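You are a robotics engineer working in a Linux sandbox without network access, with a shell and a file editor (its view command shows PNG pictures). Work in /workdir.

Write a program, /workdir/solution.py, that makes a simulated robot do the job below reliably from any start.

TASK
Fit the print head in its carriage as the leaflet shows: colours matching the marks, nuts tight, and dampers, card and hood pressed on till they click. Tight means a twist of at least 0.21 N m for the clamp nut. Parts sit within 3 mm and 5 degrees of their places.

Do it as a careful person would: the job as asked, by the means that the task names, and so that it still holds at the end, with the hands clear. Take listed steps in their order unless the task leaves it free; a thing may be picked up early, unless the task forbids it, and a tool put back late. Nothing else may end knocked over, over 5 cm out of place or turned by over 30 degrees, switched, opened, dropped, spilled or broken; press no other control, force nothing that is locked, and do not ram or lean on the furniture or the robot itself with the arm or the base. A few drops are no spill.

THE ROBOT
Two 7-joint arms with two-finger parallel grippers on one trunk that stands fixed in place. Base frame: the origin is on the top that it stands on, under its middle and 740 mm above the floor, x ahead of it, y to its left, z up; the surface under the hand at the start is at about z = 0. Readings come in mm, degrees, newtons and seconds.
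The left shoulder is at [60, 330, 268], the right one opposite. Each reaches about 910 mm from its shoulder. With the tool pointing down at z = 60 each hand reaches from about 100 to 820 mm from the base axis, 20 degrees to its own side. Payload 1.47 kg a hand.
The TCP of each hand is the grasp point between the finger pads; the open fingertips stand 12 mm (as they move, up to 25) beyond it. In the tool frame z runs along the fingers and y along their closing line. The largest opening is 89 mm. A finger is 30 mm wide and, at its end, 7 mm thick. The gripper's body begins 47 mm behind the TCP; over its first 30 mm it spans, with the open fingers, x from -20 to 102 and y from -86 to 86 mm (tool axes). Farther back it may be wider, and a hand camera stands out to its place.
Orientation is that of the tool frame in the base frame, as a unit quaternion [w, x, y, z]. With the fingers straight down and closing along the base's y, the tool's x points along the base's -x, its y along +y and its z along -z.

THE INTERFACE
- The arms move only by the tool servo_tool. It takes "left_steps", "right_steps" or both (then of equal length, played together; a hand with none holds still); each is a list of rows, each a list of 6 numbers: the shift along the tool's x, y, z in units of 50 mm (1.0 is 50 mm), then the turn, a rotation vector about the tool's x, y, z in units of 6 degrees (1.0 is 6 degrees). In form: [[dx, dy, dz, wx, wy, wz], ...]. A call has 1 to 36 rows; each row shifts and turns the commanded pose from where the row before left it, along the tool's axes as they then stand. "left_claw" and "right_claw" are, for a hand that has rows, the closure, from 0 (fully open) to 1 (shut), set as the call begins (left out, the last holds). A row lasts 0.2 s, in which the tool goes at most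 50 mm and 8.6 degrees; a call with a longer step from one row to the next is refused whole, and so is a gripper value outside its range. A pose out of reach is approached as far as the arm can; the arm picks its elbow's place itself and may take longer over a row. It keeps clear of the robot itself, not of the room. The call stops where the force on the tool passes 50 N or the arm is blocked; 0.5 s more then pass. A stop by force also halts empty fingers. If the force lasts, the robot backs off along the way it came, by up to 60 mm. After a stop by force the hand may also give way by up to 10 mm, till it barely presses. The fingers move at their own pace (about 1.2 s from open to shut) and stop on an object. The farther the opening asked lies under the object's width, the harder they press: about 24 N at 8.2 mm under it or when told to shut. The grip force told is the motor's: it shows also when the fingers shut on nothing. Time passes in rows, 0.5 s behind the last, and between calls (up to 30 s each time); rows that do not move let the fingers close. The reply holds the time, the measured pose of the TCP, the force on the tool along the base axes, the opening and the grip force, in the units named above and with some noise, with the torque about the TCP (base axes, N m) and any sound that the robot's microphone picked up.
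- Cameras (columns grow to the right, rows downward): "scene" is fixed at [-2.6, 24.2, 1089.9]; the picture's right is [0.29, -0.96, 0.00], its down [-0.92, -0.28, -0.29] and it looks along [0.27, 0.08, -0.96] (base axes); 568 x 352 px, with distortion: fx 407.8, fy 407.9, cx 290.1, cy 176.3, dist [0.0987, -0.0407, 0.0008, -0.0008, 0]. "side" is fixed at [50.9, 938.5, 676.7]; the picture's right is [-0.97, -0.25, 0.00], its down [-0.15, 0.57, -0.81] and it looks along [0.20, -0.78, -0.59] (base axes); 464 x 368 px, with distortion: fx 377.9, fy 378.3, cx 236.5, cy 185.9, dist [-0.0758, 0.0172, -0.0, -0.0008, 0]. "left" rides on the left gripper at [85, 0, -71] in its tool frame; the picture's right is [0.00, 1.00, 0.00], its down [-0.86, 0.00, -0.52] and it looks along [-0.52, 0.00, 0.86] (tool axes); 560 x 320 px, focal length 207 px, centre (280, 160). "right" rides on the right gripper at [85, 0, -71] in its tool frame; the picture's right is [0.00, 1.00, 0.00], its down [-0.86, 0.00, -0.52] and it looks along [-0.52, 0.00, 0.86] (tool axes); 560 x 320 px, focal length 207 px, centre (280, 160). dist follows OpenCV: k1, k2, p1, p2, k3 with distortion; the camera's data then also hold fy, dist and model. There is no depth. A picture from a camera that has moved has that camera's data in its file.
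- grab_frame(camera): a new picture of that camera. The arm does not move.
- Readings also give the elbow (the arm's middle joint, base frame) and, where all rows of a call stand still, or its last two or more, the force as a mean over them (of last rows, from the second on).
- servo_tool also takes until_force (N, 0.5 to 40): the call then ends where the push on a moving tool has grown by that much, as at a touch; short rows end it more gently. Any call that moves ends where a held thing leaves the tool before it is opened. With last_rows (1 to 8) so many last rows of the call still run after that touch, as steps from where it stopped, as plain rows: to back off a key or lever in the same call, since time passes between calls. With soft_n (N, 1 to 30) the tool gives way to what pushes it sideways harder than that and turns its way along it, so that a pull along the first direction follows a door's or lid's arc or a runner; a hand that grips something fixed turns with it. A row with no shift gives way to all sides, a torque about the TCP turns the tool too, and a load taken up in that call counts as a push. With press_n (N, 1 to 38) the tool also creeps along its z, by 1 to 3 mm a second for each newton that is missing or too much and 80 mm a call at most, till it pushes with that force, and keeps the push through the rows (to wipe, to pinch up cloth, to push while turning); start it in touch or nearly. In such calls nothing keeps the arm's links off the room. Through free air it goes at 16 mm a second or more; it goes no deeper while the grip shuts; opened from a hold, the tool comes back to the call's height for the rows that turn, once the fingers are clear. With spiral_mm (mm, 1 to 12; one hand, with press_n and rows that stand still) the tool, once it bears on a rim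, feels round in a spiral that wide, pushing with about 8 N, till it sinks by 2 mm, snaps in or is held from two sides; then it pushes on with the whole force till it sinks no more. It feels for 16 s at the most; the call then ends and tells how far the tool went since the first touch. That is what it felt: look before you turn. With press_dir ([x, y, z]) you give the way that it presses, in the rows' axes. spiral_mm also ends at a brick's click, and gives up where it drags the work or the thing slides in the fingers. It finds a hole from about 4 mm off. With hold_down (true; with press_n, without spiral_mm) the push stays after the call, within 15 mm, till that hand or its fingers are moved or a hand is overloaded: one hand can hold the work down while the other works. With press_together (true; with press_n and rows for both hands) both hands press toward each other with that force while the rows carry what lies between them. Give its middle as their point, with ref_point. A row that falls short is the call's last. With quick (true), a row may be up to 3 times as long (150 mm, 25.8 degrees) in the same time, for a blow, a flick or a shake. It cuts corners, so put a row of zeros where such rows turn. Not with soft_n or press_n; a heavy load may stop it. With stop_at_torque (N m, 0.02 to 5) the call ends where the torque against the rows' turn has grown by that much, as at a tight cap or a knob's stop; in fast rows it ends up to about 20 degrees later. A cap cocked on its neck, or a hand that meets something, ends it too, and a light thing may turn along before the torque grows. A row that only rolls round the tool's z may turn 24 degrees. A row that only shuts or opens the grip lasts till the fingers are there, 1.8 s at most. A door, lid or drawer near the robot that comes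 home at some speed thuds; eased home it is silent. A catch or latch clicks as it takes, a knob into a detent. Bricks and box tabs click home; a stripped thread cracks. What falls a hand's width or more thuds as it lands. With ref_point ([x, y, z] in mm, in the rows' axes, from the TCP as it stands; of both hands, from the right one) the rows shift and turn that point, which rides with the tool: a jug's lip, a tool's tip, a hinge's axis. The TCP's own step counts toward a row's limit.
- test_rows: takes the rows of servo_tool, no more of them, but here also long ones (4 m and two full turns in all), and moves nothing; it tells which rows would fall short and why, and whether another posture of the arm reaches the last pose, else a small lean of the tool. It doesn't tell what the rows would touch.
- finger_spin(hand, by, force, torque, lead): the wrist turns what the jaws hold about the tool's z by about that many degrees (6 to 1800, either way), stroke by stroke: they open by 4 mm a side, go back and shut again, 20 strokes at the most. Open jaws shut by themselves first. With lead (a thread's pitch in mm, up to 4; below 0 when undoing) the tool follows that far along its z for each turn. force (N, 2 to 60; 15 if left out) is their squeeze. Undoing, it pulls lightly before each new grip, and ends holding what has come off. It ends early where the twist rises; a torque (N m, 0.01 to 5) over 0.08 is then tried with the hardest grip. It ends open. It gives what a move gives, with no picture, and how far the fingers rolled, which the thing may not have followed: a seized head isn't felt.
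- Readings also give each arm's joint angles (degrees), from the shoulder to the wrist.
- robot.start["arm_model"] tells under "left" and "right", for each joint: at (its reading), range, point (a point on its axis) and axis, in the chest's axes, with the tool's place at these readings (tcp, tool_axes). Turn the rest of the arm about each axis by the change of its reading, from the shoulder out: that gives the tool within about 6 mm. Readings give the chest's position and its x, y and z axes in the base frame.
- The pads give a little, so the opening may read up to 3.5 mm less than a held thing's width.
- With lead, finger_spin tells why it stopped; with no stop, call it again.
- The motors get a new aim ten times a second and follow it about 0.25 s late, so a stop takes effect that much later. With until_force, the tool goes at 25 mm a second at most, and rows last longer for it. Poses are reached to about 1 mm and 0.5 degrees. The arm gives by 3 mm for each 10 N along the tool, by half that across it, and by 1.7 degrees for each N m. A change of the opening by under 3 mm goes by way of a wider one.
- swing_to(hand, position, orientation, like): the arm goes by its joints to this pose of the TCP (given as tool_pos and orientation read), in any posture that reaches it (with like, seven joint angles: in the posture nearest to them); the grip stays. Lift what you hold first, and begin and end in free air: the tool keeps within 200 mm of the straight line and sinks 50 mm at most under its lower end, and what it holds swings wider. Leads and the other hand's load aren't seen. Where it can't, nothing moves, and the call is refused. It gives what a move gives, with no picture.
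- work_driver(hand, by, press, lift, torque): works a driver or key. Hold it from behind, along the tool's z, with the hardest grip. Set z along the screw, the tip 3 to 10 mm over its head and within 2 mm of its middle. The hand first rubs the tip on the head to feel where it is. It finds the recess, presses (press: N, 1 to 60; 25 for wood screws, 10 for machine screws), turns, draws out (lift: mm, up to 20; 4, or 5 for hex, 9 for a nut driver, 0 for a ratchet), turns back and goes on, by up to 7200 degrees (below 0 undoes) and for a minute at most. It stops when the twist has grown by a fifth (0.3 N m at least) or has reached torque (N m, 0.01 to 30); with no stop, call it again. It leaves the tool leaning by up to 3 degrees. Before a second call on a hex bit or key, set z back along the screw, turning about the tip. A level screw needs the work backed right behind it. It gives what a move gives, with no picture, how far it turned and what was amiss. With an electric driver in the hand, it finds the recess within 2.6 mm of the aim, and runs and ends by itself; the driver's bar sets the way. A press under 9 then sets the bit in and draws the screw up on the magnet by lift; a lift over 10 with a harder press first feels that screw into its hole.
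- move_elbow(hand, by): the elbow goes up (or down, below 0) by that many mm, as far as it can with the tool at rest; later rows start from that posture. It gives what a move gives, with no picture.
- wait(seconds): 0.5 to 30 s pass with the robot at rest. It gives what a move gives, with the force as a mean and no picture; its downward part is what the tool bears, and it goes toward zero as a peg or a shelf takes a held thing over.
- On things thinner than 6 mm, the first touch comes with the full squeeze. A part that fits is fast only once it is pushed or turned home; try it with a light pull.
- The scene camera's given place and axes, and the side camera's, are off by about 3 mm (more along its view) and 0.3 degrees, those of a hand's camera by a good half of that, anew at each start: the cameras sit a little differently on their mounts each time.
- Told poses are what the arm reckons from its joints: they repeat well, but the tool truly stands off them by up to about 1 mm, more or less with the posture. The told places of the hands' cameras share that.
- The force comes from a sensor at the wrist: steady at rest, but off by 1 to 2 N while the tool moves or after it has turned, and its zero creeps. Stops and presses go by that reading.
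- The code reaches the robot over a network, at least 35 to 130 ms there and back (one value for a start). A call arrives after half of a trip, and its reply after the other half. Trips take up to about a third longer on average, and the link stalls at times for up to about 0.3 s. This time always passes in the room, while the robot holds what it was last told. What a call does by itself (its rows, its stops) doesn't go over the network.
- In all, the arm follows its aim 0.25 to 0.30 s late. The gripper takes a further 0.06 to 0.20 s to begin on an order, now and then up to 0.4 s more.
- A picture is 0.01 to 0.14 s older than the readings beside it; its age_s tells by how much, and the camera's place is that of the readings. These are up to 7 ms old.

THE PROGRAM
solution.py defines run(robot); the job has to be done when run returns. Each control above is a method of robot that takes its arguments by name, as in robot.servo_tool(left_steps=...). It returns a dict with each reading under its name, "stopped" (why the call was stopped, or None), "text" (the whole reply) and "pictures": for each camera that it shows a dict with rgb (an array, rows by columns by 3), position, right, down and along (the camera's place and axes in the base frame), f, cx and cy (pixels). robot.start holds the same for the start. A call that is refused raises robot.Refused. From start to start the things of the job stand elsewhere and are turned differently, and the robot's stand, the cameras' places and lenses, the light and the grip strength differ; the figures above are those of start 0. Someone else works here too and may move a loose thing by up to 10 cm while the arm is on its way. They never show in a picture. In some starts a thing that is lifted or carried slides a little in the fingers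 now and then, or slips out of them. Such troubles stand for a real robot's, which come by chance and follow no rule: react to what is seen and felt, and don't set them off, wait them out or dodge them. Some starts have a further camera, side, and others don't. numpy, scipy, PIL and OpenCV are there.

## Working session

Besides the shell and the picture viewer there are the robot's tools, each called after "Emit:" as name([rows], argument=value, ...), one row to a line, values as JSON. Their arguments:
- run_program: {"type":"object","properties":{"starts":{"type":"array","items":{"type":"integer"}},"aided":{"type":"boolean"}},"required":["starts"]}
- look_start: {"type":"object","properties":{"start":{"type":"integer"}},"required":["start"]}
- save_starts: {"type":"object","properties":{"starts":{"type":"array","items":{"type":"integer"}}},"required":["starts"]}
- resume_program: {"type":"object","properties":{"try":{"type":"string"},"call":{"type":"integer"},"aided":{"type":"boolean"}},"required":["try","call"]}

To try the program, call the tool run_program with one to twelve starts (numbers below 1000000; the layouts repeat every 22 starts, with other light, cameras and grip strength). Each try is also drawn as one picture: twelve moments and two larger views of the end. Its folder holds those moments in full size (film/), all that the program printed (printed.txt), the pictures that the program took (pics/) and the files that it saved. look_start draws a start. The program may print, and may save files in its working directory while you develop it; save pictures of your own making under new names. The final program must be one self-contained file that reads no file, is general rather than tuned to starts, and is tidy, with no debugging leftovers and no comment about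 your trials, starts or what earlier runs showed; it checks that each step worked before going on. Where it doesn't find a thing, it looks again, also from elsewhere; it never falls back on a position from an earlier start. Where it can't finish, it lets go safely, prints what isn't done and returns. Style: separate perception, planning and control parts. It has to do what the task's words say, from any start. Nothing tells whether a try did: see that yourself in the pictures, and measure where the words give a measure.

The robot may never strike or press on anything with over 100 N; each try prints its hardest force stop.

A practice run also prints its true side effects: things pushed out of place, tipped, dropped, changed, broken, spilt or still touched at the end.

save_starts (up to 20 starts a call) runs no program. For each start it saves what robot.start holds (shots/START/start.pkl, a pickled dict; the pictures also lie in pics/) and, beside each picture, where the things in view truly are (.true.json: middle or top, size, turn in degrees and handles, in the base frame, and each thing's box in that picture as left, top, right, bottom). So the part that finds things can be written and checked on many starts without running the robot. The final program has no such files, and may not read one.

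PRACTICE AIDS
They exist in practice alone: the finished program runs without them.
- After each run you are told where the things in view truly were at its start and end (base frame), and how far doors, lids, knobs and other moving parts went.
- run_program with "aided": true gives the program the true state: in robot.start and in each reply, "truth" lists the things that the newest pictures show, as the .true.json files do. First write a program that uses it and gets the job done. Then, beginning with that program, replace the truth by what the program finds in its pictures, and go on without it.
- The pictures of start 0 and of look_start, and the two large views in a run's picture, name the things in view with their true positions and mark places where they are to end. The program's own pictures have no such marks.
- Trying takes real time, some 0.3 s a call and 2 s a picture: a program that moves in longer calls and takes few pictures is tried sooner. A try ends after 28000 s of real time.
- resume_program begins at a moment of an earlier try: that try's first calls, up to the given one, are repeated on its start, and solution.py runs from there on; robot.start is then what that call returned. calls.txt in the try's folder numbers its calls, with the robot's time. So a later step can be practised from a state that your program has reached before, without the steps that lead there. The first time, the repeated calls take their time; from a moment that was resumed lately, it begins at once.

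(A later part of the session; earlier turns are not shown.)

```bash
cd /workdir; cat src/32_plan.py src/40_control.py
```

```text
Grasp = namedtuple("Grasp", "pose width cost")
Visit = namedtuple("Visit", "tool opening above posture cost")
Setup = namedtuple("Setup", "arm parking space cost leeway")
Taker = namedtuple("Taker", "setup grasps visit")
Plan = namedtuple("Plan", "cost name arm parking grasp pick put target")

LIFT = 56.0
FAIR_COST, WORST_COST = 18, 40
LEEWAYS = (1.5, 5.0)  # How far the hand may cut into its gaps: as a rule, and where there is no other way.
ASIDES = (0, 5, -5, 14, -14, 32, -32, 50, -50)

# The faces by which each kind of part may be held: the axis to close along, and the box between the faces.
HOLDS = {
    "head": [(1, (-66, -22, 0), (66, 22, 24))],
    "frame": [(1, (-66, -28, 0), (66, 28, 7.5)), (1, (74, -14, 0), (99, 14, 7.5)), (1, (-99, -14, 0), (-74, 14, 7.5))],
    "nut": [(1, (-6, -14, 4), (6, 14, 20))], "hood": [(1, (-60, -24.5, 0), (60, 24.5, 38))],
    "card": [(1, (-25, -6, 26), (25, 6, 46)), (0, (-25, -6, 0), (25, 6, 46))],
    **{ink: [(axis, (-7, -15, 0), (7, 15, 36)) for axis in (1, 0)] for ink in INKS},
}


@functools.lru_cache(maxsize=None)
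def grasps_of(kind):
    """Tool poses in the part's frame, from all round, with a cost for how poorly they hold."""
    grasps = []
    for (axis, low, high), side, pitch in itertools.product(HOLDS[kind], (-1, 1), range(0, 360, 15)):
        size, closing = np.subtract(high, low), side * np.eye(3)[axis]
        frame = shift(*np.add(low, high) / 2)
        frame[:3, :3] = np.column_stack([np.cross(closing, -Z), closing, -Z]) @ turn(Y * pitch)[:3, :3]
        ticks = [[0] if k == axis else (np.arange(24) / 24 - 23 / 48) * size[k] for k in range(3)]
        across, _, along = (np.array(list(itertools.product(*ticks))) @ frame[:3, :3]).T
        half = np.abs(frame[:3, :3].T) @ size / 2
        for depth, aside in itertools.product(np.arange(min(2 * half[2] - 1.2, 28), 5, -3), ASIDES):
            under_pad = (np.abs(across - aside) < 15) & (along < depth - half[2])
            area = under_pad.mean() * size.prod() / size[axis]
            centred = kind == "nut" and pitch == 0 or frame[0, 3] != 0
            if area > 90 and abs(aside) < (1 if centred else half[0]):
                pose = frame @ shift(aside, 0, depth - half[2] - fingertip(size[axis]))
                grasps.append(Grasp(pose, size[axis], 600 / area + abs(aside + frame[0, 3]) / 12))
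    return grasps


def lean_of(tools):
    return np.degrees(np.arccos(np.clip(-tools[..., 2, 2], -1, 1)))


def clear_of_bench(tools, widths):
    x, y, z, height = tools[:, 2].T
    return (lean_of(tools) < 63) & (height + z * fingertip(widths) - 15 * np.abs(x) - (widths / 2 + 11) * np.abs(y) > 1)


def lane(start, end, width, beyond):
    """The room over a strip of the bench from one place to somewhat beyond another."""
    way = (end - start)[:2]
    strip = Shape([block(norm(way) + beyond, width, 0, 750, "any", x=(norm(way) + beyond) / 2)])
    return Boxes([Body(strip, flat_pose(*start[:2], heading_of(way)))])


class Planner:
    """Chooses arms, grasps and postures from what is known of the scene."""

    def __init__(self, scene, arms):
        self.scene, self.arms = scene, arms
        self.failures = []

    def other(self, arm):
        return next(each for each in self.arms if each is not arm)

    def _tall_things(self):
        return [*POLE, *filter(None, [self.scene.things.get("leaflet")])]

    def space(self, arm, without=None, other_posture=None):
        other = self.other(arm)
        standing = other.linkage.bodies(other.posture if other_posture is None else other_posture, other.opening)
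        things = [POLE[0], *self.scene.bodies(without, "leaflet")]
        return Space(arm.linkage, things, [*self._tall_things(), *standing], self.scene.wall)

    def parkings(self, arm, places):
        """A few postures that keep this arm out of the other's way to these places, the best first."""
        own, other = arm.linkage, self.other(arm).linkage
        lanes = [lane(other.shoulder, place, 260, 130) for place in [*places, np.mean(places, axis=0)]]
        turned_away = other.drawn_up(heading_of(other.shoulder - own.shoulder), FOLDS[1], 0)
        space_now, space = self.space(arm), self.space(arm, other_posture=turned_away)
        postures = [own.drawn_up(each, fold, arm.posture[6]) for each in range(-160, 161, 20) for fold in FOLDS[1:3]]

        def worth(posture):
            body = Boxes(own.bodies(posture, arm.opening)[2:])
            gaps = [body.gap(each, 160) for each in lanes]
            cramped = np.maximum(TRAVEL_GAPS - space.gaps(posture, arm.opening), 0).sum()
            barred = (space_now.gaps(posture, arm.opening) < TRAVEL_GAPS).any()
            trouble = effort(posture, arm.posture) + 3 * barred + self._doubt(arm, own.tool(posture))
            return (np.mean(gaps) + min(gaps)) / 2 - 12 * trouble - 50 * cramped

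        def open_to(posture):
            start = own.drawn_up(heading_of(places[-1] - own.shoulder), posture[[1, 3]], posture[6])
            return Journey(space, start, posture, arm.opening, widening=0).passable(start, posture)

        postures.sort(key=worth, reverse=True)
        chosen = []
        for posture in postures[:16]:
            if len(chosen) < 3 and all(abs(posture[0] - each[0]) > 35 for each in chosen) and open_to(posture):
                chosen.append(posture)
        return chosen or postures[:1]

    def retreat(self, arm):
        """The parking posture that is the farthest from the other arm."""
        return self.parkings(arm, [arm.linkage.shoulder * (1, 0.7, 0) + 150 * side * X for side in (-1, 1)])[0]

    def looks(self, arm, point, distance, count, radius=25):
        """Postures from which the arm's camera sees a point from different sides."""
        space, options, chosen = self.space(arm), [], []
        leans = [(0, 0, 0), (0, 20, 0), (0, -25, 0), (25, 0, 0), (-25, 0, 0)]
        for yaw, lean, stretch in itertools.product(range(0, 360, 30), leans, (1, 1.3, 1.7)):
            tool = shift(*point) @ turn(Z * yaw) @ DOWN @ turn(lean) @ shift(*-CAMERA_PLACE - CAMERA_AIM * distance * stretch)
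            postures, costs = arm.linkage.postures(tool)
            if len(costs) and costs[0] < 3:
                options.append((costs[0] + norm(lean) / 7 + 9 * stretch + self._doubt(arm, tool), postures[0], tool))
        posture = arm.posture
        while options and len(chosen) < count:
            options.sort(key=lambda option: -option[0] - effort(option[1], posture))
            _, candidate, tool = options.pop()
            eye = apply(tool, CAMERA_PLACE)
            if (space.gaps(candidate, WIDEST) >= TRAVEL_GAPS + 4).all() and space.in_sight(eye, point, radius):
                chosen.append(candidate)
                posture = candidate
                options = [o for o in options if angle_between(apply(o[2], CAMERA_PLACE) - point, eye - point) > 38]
        return chosen

    def _doubt(self, arm, tool):
        """A cost for tool poses like those that have failed."""
        return sum(13.0 for failed_arm, pose in self.failures if failed_arm is arm
                   and norm(place_of(pose) - place_of(tool)) < 25 and norm(turn_of(inverse(pose) @ tool)) < 12)

    def _visit(self, setup, tool, width, way_out, spares):
        """How the hand gets to this tool pose and opens there by one of the spares, or None."""
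        arm, space, above = setup.arm, setup.space, shift(*way_out) @ tool
        gaps = [min(space.hand_gap(tool, width + spare), spare / 2) for spare in spares]
        gap, opening = min(max(gaps), space.hand_gap(tool, width)), width + spares[int(np.argmax(gaps))]
        if (gap < -setup.leeway or space.hand_gap(shift(*way_out / 2) @ tool, opening) < -setup.leeway
                or space.hand_gap(above, opening) < 8 - setup.leeway):
            return None
        posture, cost = space.posture_for(tool, opening, leeway=setup.leeway)
        over = None if posture is None else space.posture_for(above, opening, posture)[0]
        if over is None or effort(over, posture) > 0.8:
            return None
        return Visit(tool, opening, above, over, cost + max(5 - gap, 0) ** 2 / 4 + self._doubt(arm, above))

    def _setups(self, name, busy, leeway=LEEWAYS[0]):
        """Each arm with the room that it has once the other has made way; a change of arms costs more."""
        places, setups = [middle_of(self.scene.things[each]) for each in (name, "carriage")], []
        for arm, other in itertools.permutations(self.arms):
            parkings = self.parkings(other, places)
            if arm is busy:
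                parkings = [other.posture, *(each for each in parkings if effort(each, other.posture) > 0.1)]
            for rank, parking in enumerate(parkings[:3]):
                cost = 1.5 * rank + 3 * (arm is not busy)
                setups.append(Setup(arm, parking, self.space(arm, name, parking), cost, leeway))
        return sorted(setups, key=lambda setup: setup.cost)

    def _takers(self, name, pose, setups):
        """For each setup in reach: the grasps of a part at this pose, the best first, and their visits on demand."""
        turns = symmetries_of(name)[:6] if kind_of(name) == "nut" else [np.eye(4)]
        grasps = [grasp._replace(pose=each @ grasp.pose) for each in turns for grasp in grasps_of(kind_of(name))]
        poses, widths, costs = (np.array(column) for column in zip(*grasps))
        costs = np.where(clear_of_bench(pose @ poses, widths), costs + lean_of(pose @ poses) / 15, np.inf)
        order = np.argsort(costs)[:np.isfinite(costs).sum()]
        grasps = Grasp(poses[order], widths[order], costs[order])

        def pick(setup, index):
            tool = pose @ grasps.pose[index]
            return self._visit(setup, tool, grasps.width[index], -60 * tool[:3, 2], (16, 8))

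        return [Taker(setup, grasps, functools.cache(functools.partial(pick, setup)))
                for setup in setups if norm(place_of(pose) - setup.arm.linkage.shoulder) < 950]

    def _best_plan(self, name, takers, targets, seating, bound):
        """The cheapest way to take a part to one of these poses; for seating, the tool points straight down there."""
        best = None
        for (setup, grasps, visit), target in itertools.product(takers, targets):
            tools = target @ grasps.pose
            costs = setup.cost + grasps.cost + lean_of(tools) / 15
            costs[~clear_of_bench(tools, grasps.width) | seating & (lean_of(tools) > 2)] = np.inf
            for index in np.argsort(costs):
                if costs[index] >= bound:
                    break
                pick, grasp = visit(index), Grasp(*(column[index] for column in grasps))
                if pick and costs[index] + pick.cost < bound:
                    put = self._visit(setup, tools[index], grasp.width, Z * LIFT, (12, 7))
                    cost = put and costs[index] + pick.cost + put.cost + 0.3 * effort(pick.posture, put.posture)
                    if put and seating and kind_of(name) == "nut":
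                        cost += max(abs(put.posture[6]) - 80, 0) / 15
                    if put and cost < bound:
                        best, bound = Plan(cost, name, setup.arm, setup.parking, grasp, pick, put, target), cost
        return best

    def _fitting(self, name, takers):
        """A plan that takes a part straight to its seat, or None."""
        targets = [self.scene.seat(name) @ symmetry for symmetry in symmetries_of(name)]
        return self._best_plan(name, takers, targets, True, WORST_COST)

    def pressing(self, name, busy):
        """The setup and the visit by which the shut fingertips come down on a fitted part's top, or None."""
        shape, pose = self.scene.things[name]
        top = pose @ shift(z=shape.high[2] + fingertip(0))
        for setup in self._setups(name, busy):
            visits = [self._visit(setup, top @ turn(Z * yaw) @ DOWN, 0, Z * 25, (0,)) for yaw in range(0, 360, 90)]
            if any(visits):
                now = setup.arm.posture
                return setup, min(filter(None, visits), key=lambda visit: visit.cost + effort(visit.posture, now) / 5)
        return None

    def _clearings(self, name, arm):
        """Free places, well within the bench, that this arm has an open way to; the best first."""
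        scene, body, foot = self.scene, self.scene.things[name], arm.linkage.shoulder * (1, 1, 0)
        low = Boxes([*scene.bodies(name), *POLE, self.other(arm).linkage.foot])
        tall = Boxes([*self._tall_things(), scene.wall, self.other(arm).linkage.foot])
        radius = norm(body.shape.high - body.shape.low) / 2
        disc, options, places = Shape([rod(2 * radius, 0, 120, "any")]), [], []
        for place in scene.grid(scene.footing, radius + 20, 30).reshape(-1, 3):
            reach = norm(place - foot)
            gap = 260 < reach < 640 and Boxes([Body(disc, shift(*place))]).gap(low, 60)
            if gap > 8:
                openness = gap / 20 + lane(foot, place, 0, 0).gap(tall, 200) / 50
                remoteness = norm(place - middle_of(body)) / 400 + abs(reach - 450) / 80
                options.append((remoteness - openness, place))
        for _, place in sorted(options, key=lambda option: option[0]):
            if all(norm(place - chosen) > 70 for chosen in places):
                places.append(place)
        return places[:8]

    def _settings(self, name, takers, lies):
        """Plans that set a part down in the open in one of these ways, at the better places first."""
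        clearings = {arm: self._clearings(name, arm) for arm in self.arms}
        while any(clearings.values()):
            plans = []
            for arm in filter(clearings.get, self.arms):
                place, own = clearings[arm].pop(0), [taker for taker in takers if taker.setup.arm is arm]
                inward, found = (arm.linkage.shoulder - place) * (1, 1, 0), []
                for lie, yaw in itertools.product(lies, range(0, 360, 45)):
                    target = flat_pose(*place[:2], yaw) @ resting(SHAPES[kind_of(name)], lie)
                    if not any(lie) or angle_between(target[:3, 2], inward) < 35:
                        bound = min([plan.cost + 1.5 for plan in found], default=WORST_COST)
                        found += filter(None, [self._best_plan(name, own, [target], False, bound)])
                plans += sorted(found, key=lambda plan: plan.cost)[:3]
            yield from sorted(plans, key=lambda plan: plan.cost)

    def _standing(self, name, setups, takers):
        """A plan that sets a part down upright where it can be fitted from, or None."""
        return next((plan for plan in self._settings(name, takers, UPRIGHT)
                     if self._fitting(name, self._takers(name, plan.target, setups))), None)

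    def _laying(self, name, setups, takers):
        """A plan that lays a part on its side where it can be stood up from, or None."""
        return next((plan for plan in self._settings(name, takers, ON_SIDE + ON_OTHER_SIDE + ON_END + ON_OTHER_END)
                     if self._standing(name, setups, self._takers(name, plan.target, setups))), None)

    def next_move(self, name, busy):
        """The plan that brings a part nearest to its seat, or None.

        That is to the seat itself; else upright into the open; else onto its side with its top toward the arm;
        else a neighbour out of its way.
        """
        for leeway, each in itertools.product(LEEWAYS, [name, *self.scene.neighbours(name, 45)]):
            pose, setups = self.scene.things[each].pose, self._setups(each, busy, leeway)
            takers = self._takers(each, pose, setups)
            direct = each == name and self._fitting(each, takers)
            if direct and (direct.cost < FAIR_COST or self.scene.on_seat(name)):
                return direct
            plans = [direct, self._standing(each, setups, takers)]
            if not any(plans) and tilt_of(pose) > 30:
                plans = [self._laying(each, setups, takers)]
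            if any(plans):
                return min(filter(None, plans), key=lambda plan: plan.cost)
        return None


# ======================================================================================
# Control
# ======================================================================================

TOUCH, BUMP = 5.0, 15.0


class Mishap(Exception):
    """Something did not go as planned; the step may be tried again."""


class Rig:
    """The link to the robot, with its newest readings. A catch clicks as it takes, and pops as it lets go."""

    def __init__(self, robot):
        self.robot, self.readings, self.cameras = robot, dict(robot.start), list(robot.start["pictures"])
        self.arms = [Arm(self, name) for name in ("left", "right")]
        self.clicks = self.pops = 0

    def call(self, control, **arguments):
        try:
            reply = getattr(self.robot, control)(**arguments)
        except self.robot.Refused as refusal:
            raise Mishap(f"{control} was refused: {refusal}") from None
        self.readings.update(reply)
        heard = str(reply.get("heard"))
        self.clicks += "click" in heard or "snap" in heard
        self.pops += "pop" in heard
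        return reply

    def picture(self, camera):
        """A new picture. A hand's camera is placed by its tool, once that has come to rest."""
        place = {}
        for arm in self.arms:
            if arm.name == camera:
                self.call("wait", seconds=0.5)
                place["position"] = apply(arm.tool, CAMERA_PLACE)
        return {**self.call("grab_frame", camera=camera)["pictures"][camera], **place}

    def bodies(self):
        return [*POLE, *(body for arm in self.arms for body in arm.linkage.bodies(arm.posture, arm.opening))]


class Arm:
    """One arm's readings and plain moves. `aim` is the tool pose that it was last sent to."""

    def __init__(self, rig, name):
        self.rig, self.name = rig, name
        self.linkage = Linkage(rig.readings["arm_model"][name], rig.readings["chest position"])
        self.aim = self.tool

    def reading(self, what):
        return np.array(self.rig.readings[f"{self.name}_{what}"], float)

    @property
    def tool(self):
        pose = shift(*self.reading("tool_pos"))
        pose[:3, :3] = Rotation.from_quat(np.roll(self.reading("orientation"), -1)).as_matrix()
        return pose

    @property
    def posture(self):
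        return self.reading("joint angles")

    @property
    def opening(self):
        return float(np.clip(self.reading("opening"), 0, WIDEST))

    def _rows_to(self, target, step):
        way, rotation = place_of(target) - place_of(self.aim), turn_of(inverse(self.aim) @ target)
        count = min(36, max(1, math.ceil(norm(way) / step), math.ceil(norm(rotation) / 3)))
        poses = [shift(*way * k / count) @ self.aim @ turn(rotation * k / count) for k in range(count + 1)]
        changes = [inverse(before) @ after for before, after in itertools.pairwise(poses)]
        return {f"{self.name}_steps": [np.r_[place_of(change) / 50, turn_of(change) / 6].tolist() for change in changes]}

    def _still_row(self):
        return {f"{self.name}_steps": [[0.0] * 6]}

    def reaches(self, target):
        return "fall short" not in self.rig.call("test_rows", **self._rows_to(target, 20))["text"]

    def glide(self, target, force=TOUCH, step=5.0):
        """Goes straight to a tool pose, by so many mm a row, or till it meets this force."""
        reply = self.rig.call("servo_tool", **self._rows_to(target, step), until_force=force)
        way, rest = unit(place_of(target) - place_of(self.aim) + 1e-9), place_of(target) - place_of(self.tool)
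        if not reply["stopped"] and norm(rest) < 5:
            self.aim = target
        elif "row's line" in reply["text"] and norm(turn_of(inverse(self.aim) @ target)) < 0.5:
            self.aim = shift(*-way * (way @ rest)) @ target
        else:
            self.aim = self.tool
        return reply

    def feel_round(self, radius):
        """Presses lightly straight down and feels round in a spiral for the way in."""
        self.rig.call("servo_tool", **self._still_row(), press_n=8, spiral_mm=radius, press_dir=(-self.aim[2, :3]).tolist())
        self.aim = self.tool

    def open_to(self, opening):
        closure = float(np.clip(1 - opening / WIDEST, 0, 1))
        self.rig.call("servo_tool", **self._still_row(), **{f"{self.name}_claw": closure})

    def swing(self, posture, halvings=3):
        """Goes by the joints to a posture, in parts where the tool would stray far from the straight line."""
        start, target = self.posture, self.linkage.tool(posture)
        stray = place_of(self.linkage.tool((start + posture) / 2)) - (place_of(self.tool) + place_of(target)) / 2
        if not halvings or norm(stray) < 120 and stray[2] > -30:
            try:
                reply = self.rig.call(
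                    "swing_to", hand=self.name, position=place_of(target).tolist(), like=posture.tolist(),
                    orientation=np.roll(Rotation.from_matrix(target[:3, :3]).as_quat(), 1).tolist())
            except Mishap:
                if not halvings:
                    raise
            else:
                self.aim = self.tool if reply["stopped"] else target
                if reply["stopped"]:
                    raise Mishap(f"a swing was stopped: {reply['stopped']}")
                return
        self.swing((start + posture) / 2, halvings - 1)
        self.swing(posture, halvings - 1)

    def spin(self, **arguments):
        reply = self.rig.call("finger_spin", hand=self.name, **arguments)
        self.aim = self.tool
        return reply


class Pilot:
    """Takes the arms about. One works at a time, while the other keeps out of its way."""

    def __init__(self, rig, planner):
        self.arms, self.planner, self.busy = rig.arms, planner, None

    def travel(self, arm, posture, name=None, load=None):
        """Goes to a posture, with the named part as a load whose pose is in the tool frame."""
        space = self.planner.space(arm, name)
        try:
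            if not any(self._follow(arm, space.route(arm.posture, posture, arm.opening, load)) for _ in range(3)):
                raise Mishap("the arm does not keep to its way")
        except Mishap:
            self.planner.failures.append((arm, arm.linkage.tool(posture)))
            raise

    @staticmethod
    def _follow(arm, way):
        """Swings from posture to posture as long as the arm puts its elbow and wrist there; tells whether it did."""
        if way is None:
            raise Mishap("there is no free way")
        for stop in way:
            arm.swing(stop)
            if np.abs(np.subtract(arm.linkage.frames(stop), arm.linkage.frames(arm.posture))).max() > 40:
                return False
        return True

    def park(self, arm, posture):
        """Where the other arm bars the way to the parking posture, that one draws back first."""
        if effort(posture, arm.posture) > 0.1:
            if self.planner.space(arm).route(arm.posture, posture, arm.opening) is None:
                other = self.planner.other(arm)
                self.travel(other, self.planner.retreat(other))
            self.travel(arm, posture)

    def take_turn(self, arm, parking):
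        """This arm is to work next, with the other parked in this posture."""
        self.park(self.planner.other(arm), parking)
        self.busy = arm

    def make_way(self, arm, places):
        self.park(arm, self.planner.parkings(arm, places)[0])

    def arms_for(self, place):
        """The arms, the one that is handier for this place first."""
        def awkwardness(arm):
            reach = norm((place - arm.linkage.shoulder)[:2])
            return max(230 - reach, (reach - 520) / 2, 0) + (0 if arm is self.busy else 25)

        return sorted(self.arms, key=awkwardness)
```

```bash
cd /workdir; cat src/42_hand.py src/50_job.py; cat dev/trace.py dev/quick.py
```

```text
NUT_TORQUE, THREAD_PITCH = 0.3, 1.0
CLICK_FORCES = (12, 20, 30)
GIVE = 0.8  # The arm gives by less than so many mm for each newton.


def press_on(name, pilot):
    """Presses on a fitted part with the shut fingertips, so that its catch takes again; tells whether it was there."""
    way = pilot.planner.pressing(name, pilot.busy)
    if way is None:
        raise Mishap(f"there is no way to press the {name}")
    setup, visit = way
    arm = setup.arm
    pilot.take_turn(arm, setup.parking)
    pilot.travel(arm, visit.posture)
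    if arm.opening > 1:
        arm.open_to(0)
    arm.glide(shift(z=-8) @ visit.tool, step=3)
    on_top = abs(place_of(arm.tool - visit.tool)[2]) < 7
    if on_top:
        arm.glide(shift(z=-GIVE * CLICK_FORCES[0]) @ arm.aim, CLICK_FORCES[0], 1.5)
    arm.glide(visit.above, BUMP)
    return on_top


class Carry:
    """Carries out one plan: takes a part, and fits it or sets it down. `held` is its pose in the tool frame."""

    def __init__(self, plan, pilot, eyes):
        self.plan, self.arm, self.name = plan, plan.arm, plan.name
        self.pilot, self.eyes, self.scene = pilot, eyes, eyes.scene
        self.shape, self.origin = self.scene.things[self.name]
        self.held, self.clicks_before, self.pops_before = None, self.arm.rig.clicks, self.arm.rig.pops

    def run(self):
        """Whatever happens, the hand ends empty and clear."""
        try:
            self.take()
            if self.scene.on_seat(self.name):
                self.finish()
            elif self.scene.misfit(self.name, self.plan.target)[0] < 1:
                self.bring(self.plan.put)
                self.insert()
                self.finish()
            else:
                self.bring(self.plan.put)
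                self.set_down(self.plan.target, self.plan.put)
        finally:
            self.put_back()

    @property
    def body(self):
        return Body(self.shape, self.arm.tool @ self.held)

    @property
    def height(self):
        """How far the held part is above its seat."""
        return self.scene.misfit(self.name, self.body.pose)[1]

    def holding(self):
        return abs(self.arm.opening - self.plan.grasp.width) < 4

    def clicked(self):
        return self.arm.rig.clicks > self.clicks_before

    def move(self, tool, force=TOUCH, step=5.0):
        """Glides with the part in hand, and gives the reply."""
        reply = self.arm.glide(tool, force, step)
        if not self.holding():
            raise Mishap(f"the {self.name} has left the fingers")
        return reply

    def take(self):
        arm, pick = self.arm, self.plan.pick
        self.pilot.take_turn(arm, self.plan.parking)
        arm.open_to(pick.opening)
        self.pilot.travel(arm, pick.posture)
        body = self.eyes.follow(self.name, self.eyes.view(arm.name))
        try:
            if body is None:
                raise Mishap(f"the {self.name} is not where it was")
            self.close_on(shift(*place_of(body.pose) - place_of(self.origin)) @ pick.tool)
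        except Mishap:
            self.pilot.planner.failures.append((arm, pick.above))
            arm.open_to(pick.opening)
            arm.glide(pick.above, BUMP)
            raise
        held = inverse(arm.tool) @ body.pose
        middle = apply(held, self.shape.middle)
        self.held = shift(y=-middle[1]) @ about(middle, turn_onto(held[:3, :3] @ self.plan.grasp.pose[:3, 1], Y)) @ held
        view = self.eyes.view(arm.name)
        self.held = inverse(arm.tool) @ self.eyes.just_gripped(self.name, view, self.body, arm.tool).pose

    def close_on(self, tool):
        if not self.arm.reaches(tool):
            raise Mishap(f"the {self.name} is out of reach that way")
        self.arm.glide(tool)
        if norm(place_of(self.arm.tool) - place_of(tool)) > 3:
            raise Mishap(f"the fingers met something on the way to the {self.name}")
        self.arm.open_to(0)
        if not self.holding():
            raise Mishap(f"the fingers missed the {self.name}")

    def bring(self, visit, lift=LIFT):
        if self.move(shift(z=lift) @ self.arm.aim, BUMP)["stopped"]:
            raise Mishap(f"the {self.name} does not come free")
        self.pilot.travel(self.arm, visit.posture, self.name, Body(self.shape, self.held))

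    def look(self):
        """A view from the hand; takes note if the part has slid in the fingers."""
        view = self.eyes.view(self.arm.name)
        if not self.holding():
            raise Mishap(f"the {self.name} has left the fingers")
        body = self.eyes.slid(self.name, view, self.body, self.arm.tool)
        if body:
            self.held = inverse(self.arm.tool) @ body.pose
        return view

    def let_go(self, opening):
        self.scene.things[self.name], self.held = self.body, None
        self.arm.open_to(opening)
        self.arm.glide(self.arm.aim @ shift(z=-60), BUMP)

    def set_down(self, target, visit):
        self.look()
        tool = target @ inverse(self.held)
        if not self.move(shift(z=12) @ tool)["stopped"]:
            self.move(shift(z=-8) @ tool, step=2)
        self.let_go(visit.opening)

    def put_back(self):
        """Gets rid of a held part: where it came from, or else on whatever is under it."""
        if self.held is None:
            return
        try:
            if self.holding():
                self.bring(self.plan.pick, np.clip(place_of(self.plan.put.above - self.arm.tool)[2], 1, LIFT))
                self.set_down(self.origin, self.plan.pick)
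        except Mishap:
            if self.holding():
                self.arm.glide(shift(z=-lowest_of(self.body) - 5) @ self.arm.aim)
                self.let_go(self.plan.put.opening)
        if self.held is not None:
            self.scene.lose(self.name, middle_of(self.body))
            self.arm.glide(shift(z=40) @ self.arm.aim, BUMP)

    def line_up(self, height):
        """Looks at the part and the carriage, goes to this height over the seat, and gives the tool's pose for the seat."""
        view = self.look()
        error = self.held @ self.plan.grasp.pose
        if norm(turn_of(error)) > 6 or kind_of(self.name) == "nut" and max(norm(self.held[:2, 3]), tilt_of(error)) > 2.5:
            raise Mishap(f"the {self.name} is crooked in the fingers")
        carriage = self.eyes.carriage_in(view, self.name, self.body)
        seated = carriage @ inverse(self.scene.carriage) @ self.plan.target @ inverse(self.held)
        if self.move(shift(z=height) @ seated)["stopped"]:
            raise Mishap(f"something is in the way of the {self.name}")
        return seated

    def insert(self):
        """Lowers the part onto its seat; where it lands on a rim or pin, feels for the way in."""
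        _, entry, catch = SEATS[self.name]
        self.line_up(entry + 10)
        for _ in range(3):
            seated = self.line_up(entry + 4)
            self.move(shift(z=-6) @ seated, step=2)
            if catch < self.height < entry + 3:
                self.arm.feel_round(4)
                self.move(shift(z=-self.height - 6) @ self.arm.aim, step=2)
            if self.name == "hood" and self.arm.rig.pops > self.pops_before:
                raise Mishap("a catch has let go under the hood")
            if self.height < catch:
                return
            self.move(shift(z=entry + 10 - self.height) @ self.arm.aim, BUMP)
        raise Mishap(f"the {self.name} does not go in")

    def tighten(self):
        """Screws the nut down till the wrist feels the full twist; tells whether that was at the thread's end."""
        for _ in range(5):
            if "rose to the torque" in self.arm.spin(by=1800, force=20, torque=NUT_TORQUE, lead=THREAD_PITCH)["text"]:
                return self.height < 4
        return False

    def click_home(self):
        """Presses ever harder till the part has clicked; if no click is heard, tries it with a light pull."""
        for force in CLICK_FORCES:
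            if not self.clicked():
                self.move(shift(z=-self.height - GIVE * force) @ self.arm.aim, force, 1.5)
        return self.clicked() or bool(self.move(shift(z=5) @ self.arm.aim, 2.5, 0.5)["stopped"])

    def finish(self):
        """Makes the part fast in its seat, lets go, and sees that it is there."""
        kind, scene = kind_of(self.name), self.scene
        only_laid_in = kind in ("head", "frame")
        fast = only_laid_in or (self.tighten() if kind == "nut" else self.click_home())
        self.let_go(self.plan.put.opening)
        if not fast:
            raise Mishap(f"the {self.name} is not fast")
        scene.things[self.name] = Body(self.shape, self.plan.target)
        seen = self.eyes.follow(self.name, self.eyes.view(self.arm.name))
        if only_laid_in and (seen is None or scene.misfit(self.name, seen.pose)[0] > 3):
            raise Mishap(f"the {self.name} is not seen in its seat")
        scene.things[self.name] = seen if only_laid_in else scene.things[self.name]
        scene.fitted.add(self.name)


# ======================================================================================
# The job
# ======================================================================================

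ATTEMPTS = 10


class Job:
    """Finds the things and has them fitted one after the other."""

    def __init__(self, robot):
        self.rig, self.scene = Rig(robot), Scene()
        self.eyes, self.planner = Eyes(self.rig, self.scene), Planner(self.scene, self.rig.arms)
        self.pilot = Pilot(self.rig, self.planner)
        self.unsure = set()  # Fitted parts whose catch may have let go.

    def look(self, place, distance, count, arms=None, radius=25):
        """Views of a place from so many sides, by the first arm that can take them."""
        views, places = [], [place, *(middle_of(body) for name, body in self.scene.things.items() if name == "carriage")]
        for arm in arms or self.pilot.arms_for(place):
            with contextlib.suppress(Mishap):
                self.pilot.make_way(self.planner.other(arm), places)
            self.pilot.busy = arm
            for posture in self.planner.looks(arm, place, distance, count - len(views), radius):
                with contextlib.suppress(Mishap):
                    self.pilot.travel(arm, posture)
                    if arm.opening < WIDEST - 5:
                        arm.open_to(WIDEST)
                    views.append(self.eyes.view(arm.name))
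            if len(views) == count:
                break
        return views

    def find_workplace(self):
        """Looks for the carriage as the arms stand, then from high over the room ahead; gives the views that show it."""
        for side in (None, 1, -1, 0):
            views = [] if side is None else self.look(330 * X + 300 * side * Y, 480, 2, radius=60)
            views += self.eyes.overview()
            if self.eyes.find_workplace(views):
                return views
        raise Mishap("the carriage is not to be seen")

    def survey(self):
        """Finds the workplace, calibrates the cameras on the carriage, and finds the parts."""
        views = self.find_workplace()
        middle = middle_of(self.scene.things["carriage"])
        for arm in self.pilot.arms_for(middle)[::-1]:
            close = self.look(middle, 250, 4, [arm], 60)
            if close:
                self.eyes.calibrate(close)
            self.pilot.make_way(arm, [middle])
            views += close + [self.eyes.view("scene")]
        for camera in self.eyes.fixed_cameras:
            self.eyes.calibrate([view for view in views if view.camera == camera])
        self.eyes.find_surroundings(views)
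        self.eyes.find_missing(views)
        self.scene.note_footing([arm.linkage.foot for arm in self.rig.arms])

    def search(self, name):
        """Looks for a thing that is not known: round its last place, then all over the bench."""
        last = self.scene.last_places.get(name, place_of(self.scene.carriage)) * (1, 1, 0)
        grid = self.scene.grid(self.scene.bench, 230, 260).reshape(-1, 3)
        for place in [last, *sorted(grid, key=lambda place: norm(place - last))]:
            self.eyes.find_missing(self.look(place, 300, 2, radius=60) + [self.eyes.view("scene")])
            if name in self.scene.things:
                return
        self.eyes.phantoms.clear()
        raise Mishap(f"the {name} is not to be found")

    def locate(self, name):
        """Takes a close look at a thing, wherever it now is."""
        for _ in range(5):
            if name not in self.scene.things:
                self.search(name)
            place = middle_of(self.scene.things[name])
            if self.eyes.review(name, self.look(place, 200, 2)):
                return
            self.eyes.phantoms.append((kind_of(name), place))
        raise Mishap(f"the {name} is not where it seemed")

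    def advance(self, name):
        """Brings a part one move nearer to being fitted."""
        self.locate(name)
        plan = self.planner.next_move(name, self.pilot.busy)
        if plan is None:
            raise Mishap(f"there is no way to take the {name}")
        Carry(plan, self.pilot, self.eyes).run()

    def secure(self, name):
        """Presses a fitted part home once more; if it isn't felt in its seat, it has to be fitted anew."""
        if not press_on(name, self.pilot):
            self.scene.fitted.remove(name)
        self.unsure.remove(name)

    def undone(self):
        return [name for name in SEATS if name not in self.scene.fitted or name in self.unsure]

    def assemble(self):
        """Works on the first part that isn't done, till none is left."""
        attempts = Counter()
        while self.undone():
            name, pops = self.undone()[0], self.rig.pops
            step = self.secure if name in self.unsure else self.advance
            attempts[name, step] += 1
            if attempts[name, step] > ATTEMPTS:
                raise Mishap(f"the {name} could not be fitted")
            try:
                step(name)
            except Mishap as mishap:
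                print(f"Trying again: {mishap}.")
            if self.rig.pops > pops:
                self.unsure |= self.scene.open_catches()

    def withdraw(self):
        if self.pilot.busy and "carriage" in self.scene.things:
            with contextlib.suppress(Mishap):
                self.pilot.make_way(self.pilot.busy, [place_of(self.scene.carriage)])


def run(robot):
    job = Job(robot)
    try:
        job.survey()
        job.assemble()
        print("All parts are fitted.")
    except Mishap as mishap:
        print(f"Stopped: {mishap}. Not done: {', '.join(job.undone())}.")
    job.withdraw()


# ---- development tracing (not part of the final program) ----
import pickle as _pk, time as _tm, traceback as _tb, io as _io
np.set_printoptions(precision=1,suppress=True,linewidth=200)
_LOG=[]; _DEPTH=[0]; _ECHO=[False]
def _say(*a):
    s=' '*_DEPTH[0]+' '.join(str(x) for x in a); _LOG.append(s)
    if _ECHO[0]: print(s)
def _v(a,n=1): return '('+','.join(f'{x:.{n}f}' for x in np.ravel(a))+')'
def _f(x):
    if isinstance(x,Finding): return f'{_f(x.body)} L{x.likeness:.2f} S{x.support:.2f} M{merit_of(x):.2f}'
    if isinstance(x,Body): return f'{_v(middle_of(x))}y{yaw_of(x.pose):.1f}t{tilt_of(x.pose):.1f}'
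    if isinstance(x,Plan): return f'plan[{x.name} {x.arm.name} c{x.cost:.1f} lean{lean_of(x.pick.tool):.0f}/{lean_of(x.put.tool):.0f} g{_v(place_of(x.grasp.pose))} op{x.pick.opening:.0f}/{x.put.opening:.0f}]'
    if isinstance(x,np.ndarray): return _v(place_of(x))+_v(turn_of(turn(Z*-round(yaw_of(x)/90)*90)@x@(turn(X*180) if x[2,2]<0 else np.eye(4)))) if x.shape==(4,4) else _v(x) if x.size<8 else '~'
    if isinstance(x,Arm): return x.name
    if type(x) is tuple: return ' '.join(_f(e) for e in x)
    return str(x) if x is None or isinstance(x,(str,bool,np.bool_)) else f'{x:.2f}' if isinstance(x,(int,float,np.floating)) else ''
def _wrap(owner,name,enter=False,args=True):
    fn=owner.get(name) if isinstance(owner,dict) else getattr(owner,name,None)
    if fn is None: return
    def w(*a,**k):
        head=name+' '+(' '.join(_f(x) for x in a if isinstance(x,str)) if args else ''); t=_tm.process_time()
        if enter: _say('>',head); _DEPTH[0]+=1
        try: r=fn(*a,**k)
        except Exception as e:
            if not getattr(e,'_told',0): e._told=1; _say('!!',name,type(e).__name__,e)
            raise
        finally: _DEPTH[0]-=enter
        t=_tm.process_time()-t
        if not enter or r is not None: _say('=',head,_f(r),f'[{t:.0f}s]' if t>2 else '')
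        return r
    owner.__setitem__(name,w) if isinstance(owner,dict) else setattr(owner,name,w)
for _n in 'survey search locate advance secure'.split(): _wrap(Job,_n,True)
for _n in 'take set_down insert finish'.split(): _wrap(Carry,_n,True)
for _n in 'line_up tighten click_home bring'.split(): _wrap(Carry,_n)
for _n in 'next_move'.split(): _wrap(Planner,_n)
for _n in 'carriage_in follow slid sits'.split(): _wrap(Eyes,_n)
_mv=Carry.move
def _move(s,*a,**k):
    r=_mv(s,*a,**k); _LOG[-1]+=f' H={s.height:.1f} held{_f(s.held)}'; return r
Carry.move=_move
_tr=Pilot.travel
def _travel(s,*a,**k):
    try: _tr(s,*a,**k)
    except Mishap as e: e._told=1; _say('!! travel',e); raise
Pilot.travel=_travel
for _n in 'find_anywhere examine judged calibrate'.split(): _wrap(globals(),_n)
class _Rec:
    def __init__(s,robot): s.r=robot; s.start=robot.start; s.Refused=robot.Refused; s.calls=[]
    def __getattr__(s,name):
        def call(**k):
            n=len(s.calls)+1
            try: r=getattr(s.r,name)(**k)
            except s.Refused as e: s.calls.append((name,k,str(e))); _say(f'#{n}',name,'REFUSED',e); raise
            s.calls.append((name,k,r)); h=k.get('hand') or ('left' if 'left_steps' in k else 'right')
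            if name=='wait' and 'sound' not in r['text']: pass
            elif name=='grab_frame': _say(f'#{n} pic',k['camera'])
            elif name=='test_rows': 'every row' in r['text'] or _say(f'#{n} test',r['text'][:200])
            else:
                ex=[l.replace('the force on the tool changed by as much as was asked','TOUCH').replace("; the commanded pose now lies on the row's line, as far along as the tool got",'').replace('the commanded pose is now the measured one','cm') for l in r['text'].split('\n') if l and not l.startswith(('left_','right_','chest','clock','left joints','right joints'))]
                o={a:round(b,2) for a,b in k.items() if isinstance(b,(int,float))}
                _say(f"#{n} {name[:5]} {h[0]} {o or ''} t{r['clock']:.0f} p{_v(r[h+'_tool_pos'])} F{_v(r[h+'_ft_force'])} op{r[h+'_opening']}",('q'+_v(r[h+'_joint angles'],0)+(' OFF'+_v(k['like'],0) if np.abs(np.subtract(k['like'],r[h+'_joint angles'])).max()>8 else '')) if name=='swing_to' else '',*ex)
            return r
        return call
_run=run
def run(robot):
    rec=_Rec(robot); t=_tm.time()
    try: _run(rec)
    except BaseException as e:
        _say(_tb.format_exc()); print('EXC',repr(e)[:150])
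    print('heard','|'.join(r['heard'] for _,_,r in rec.calls if isinstance(r,dict) and r.get('heard')))
    print('mishaps',sum('!!' in l for l in _LOG),'real',round(_tm.time()-t),'cpu',round(_tm.process_time()))
    open('trace.txt','w').write('\n'.join(_LOG)+'\n'); _pk.dump((robot.start,rec.calls),open('rec.pkl','wb'))
ATTEMPTS=5
```

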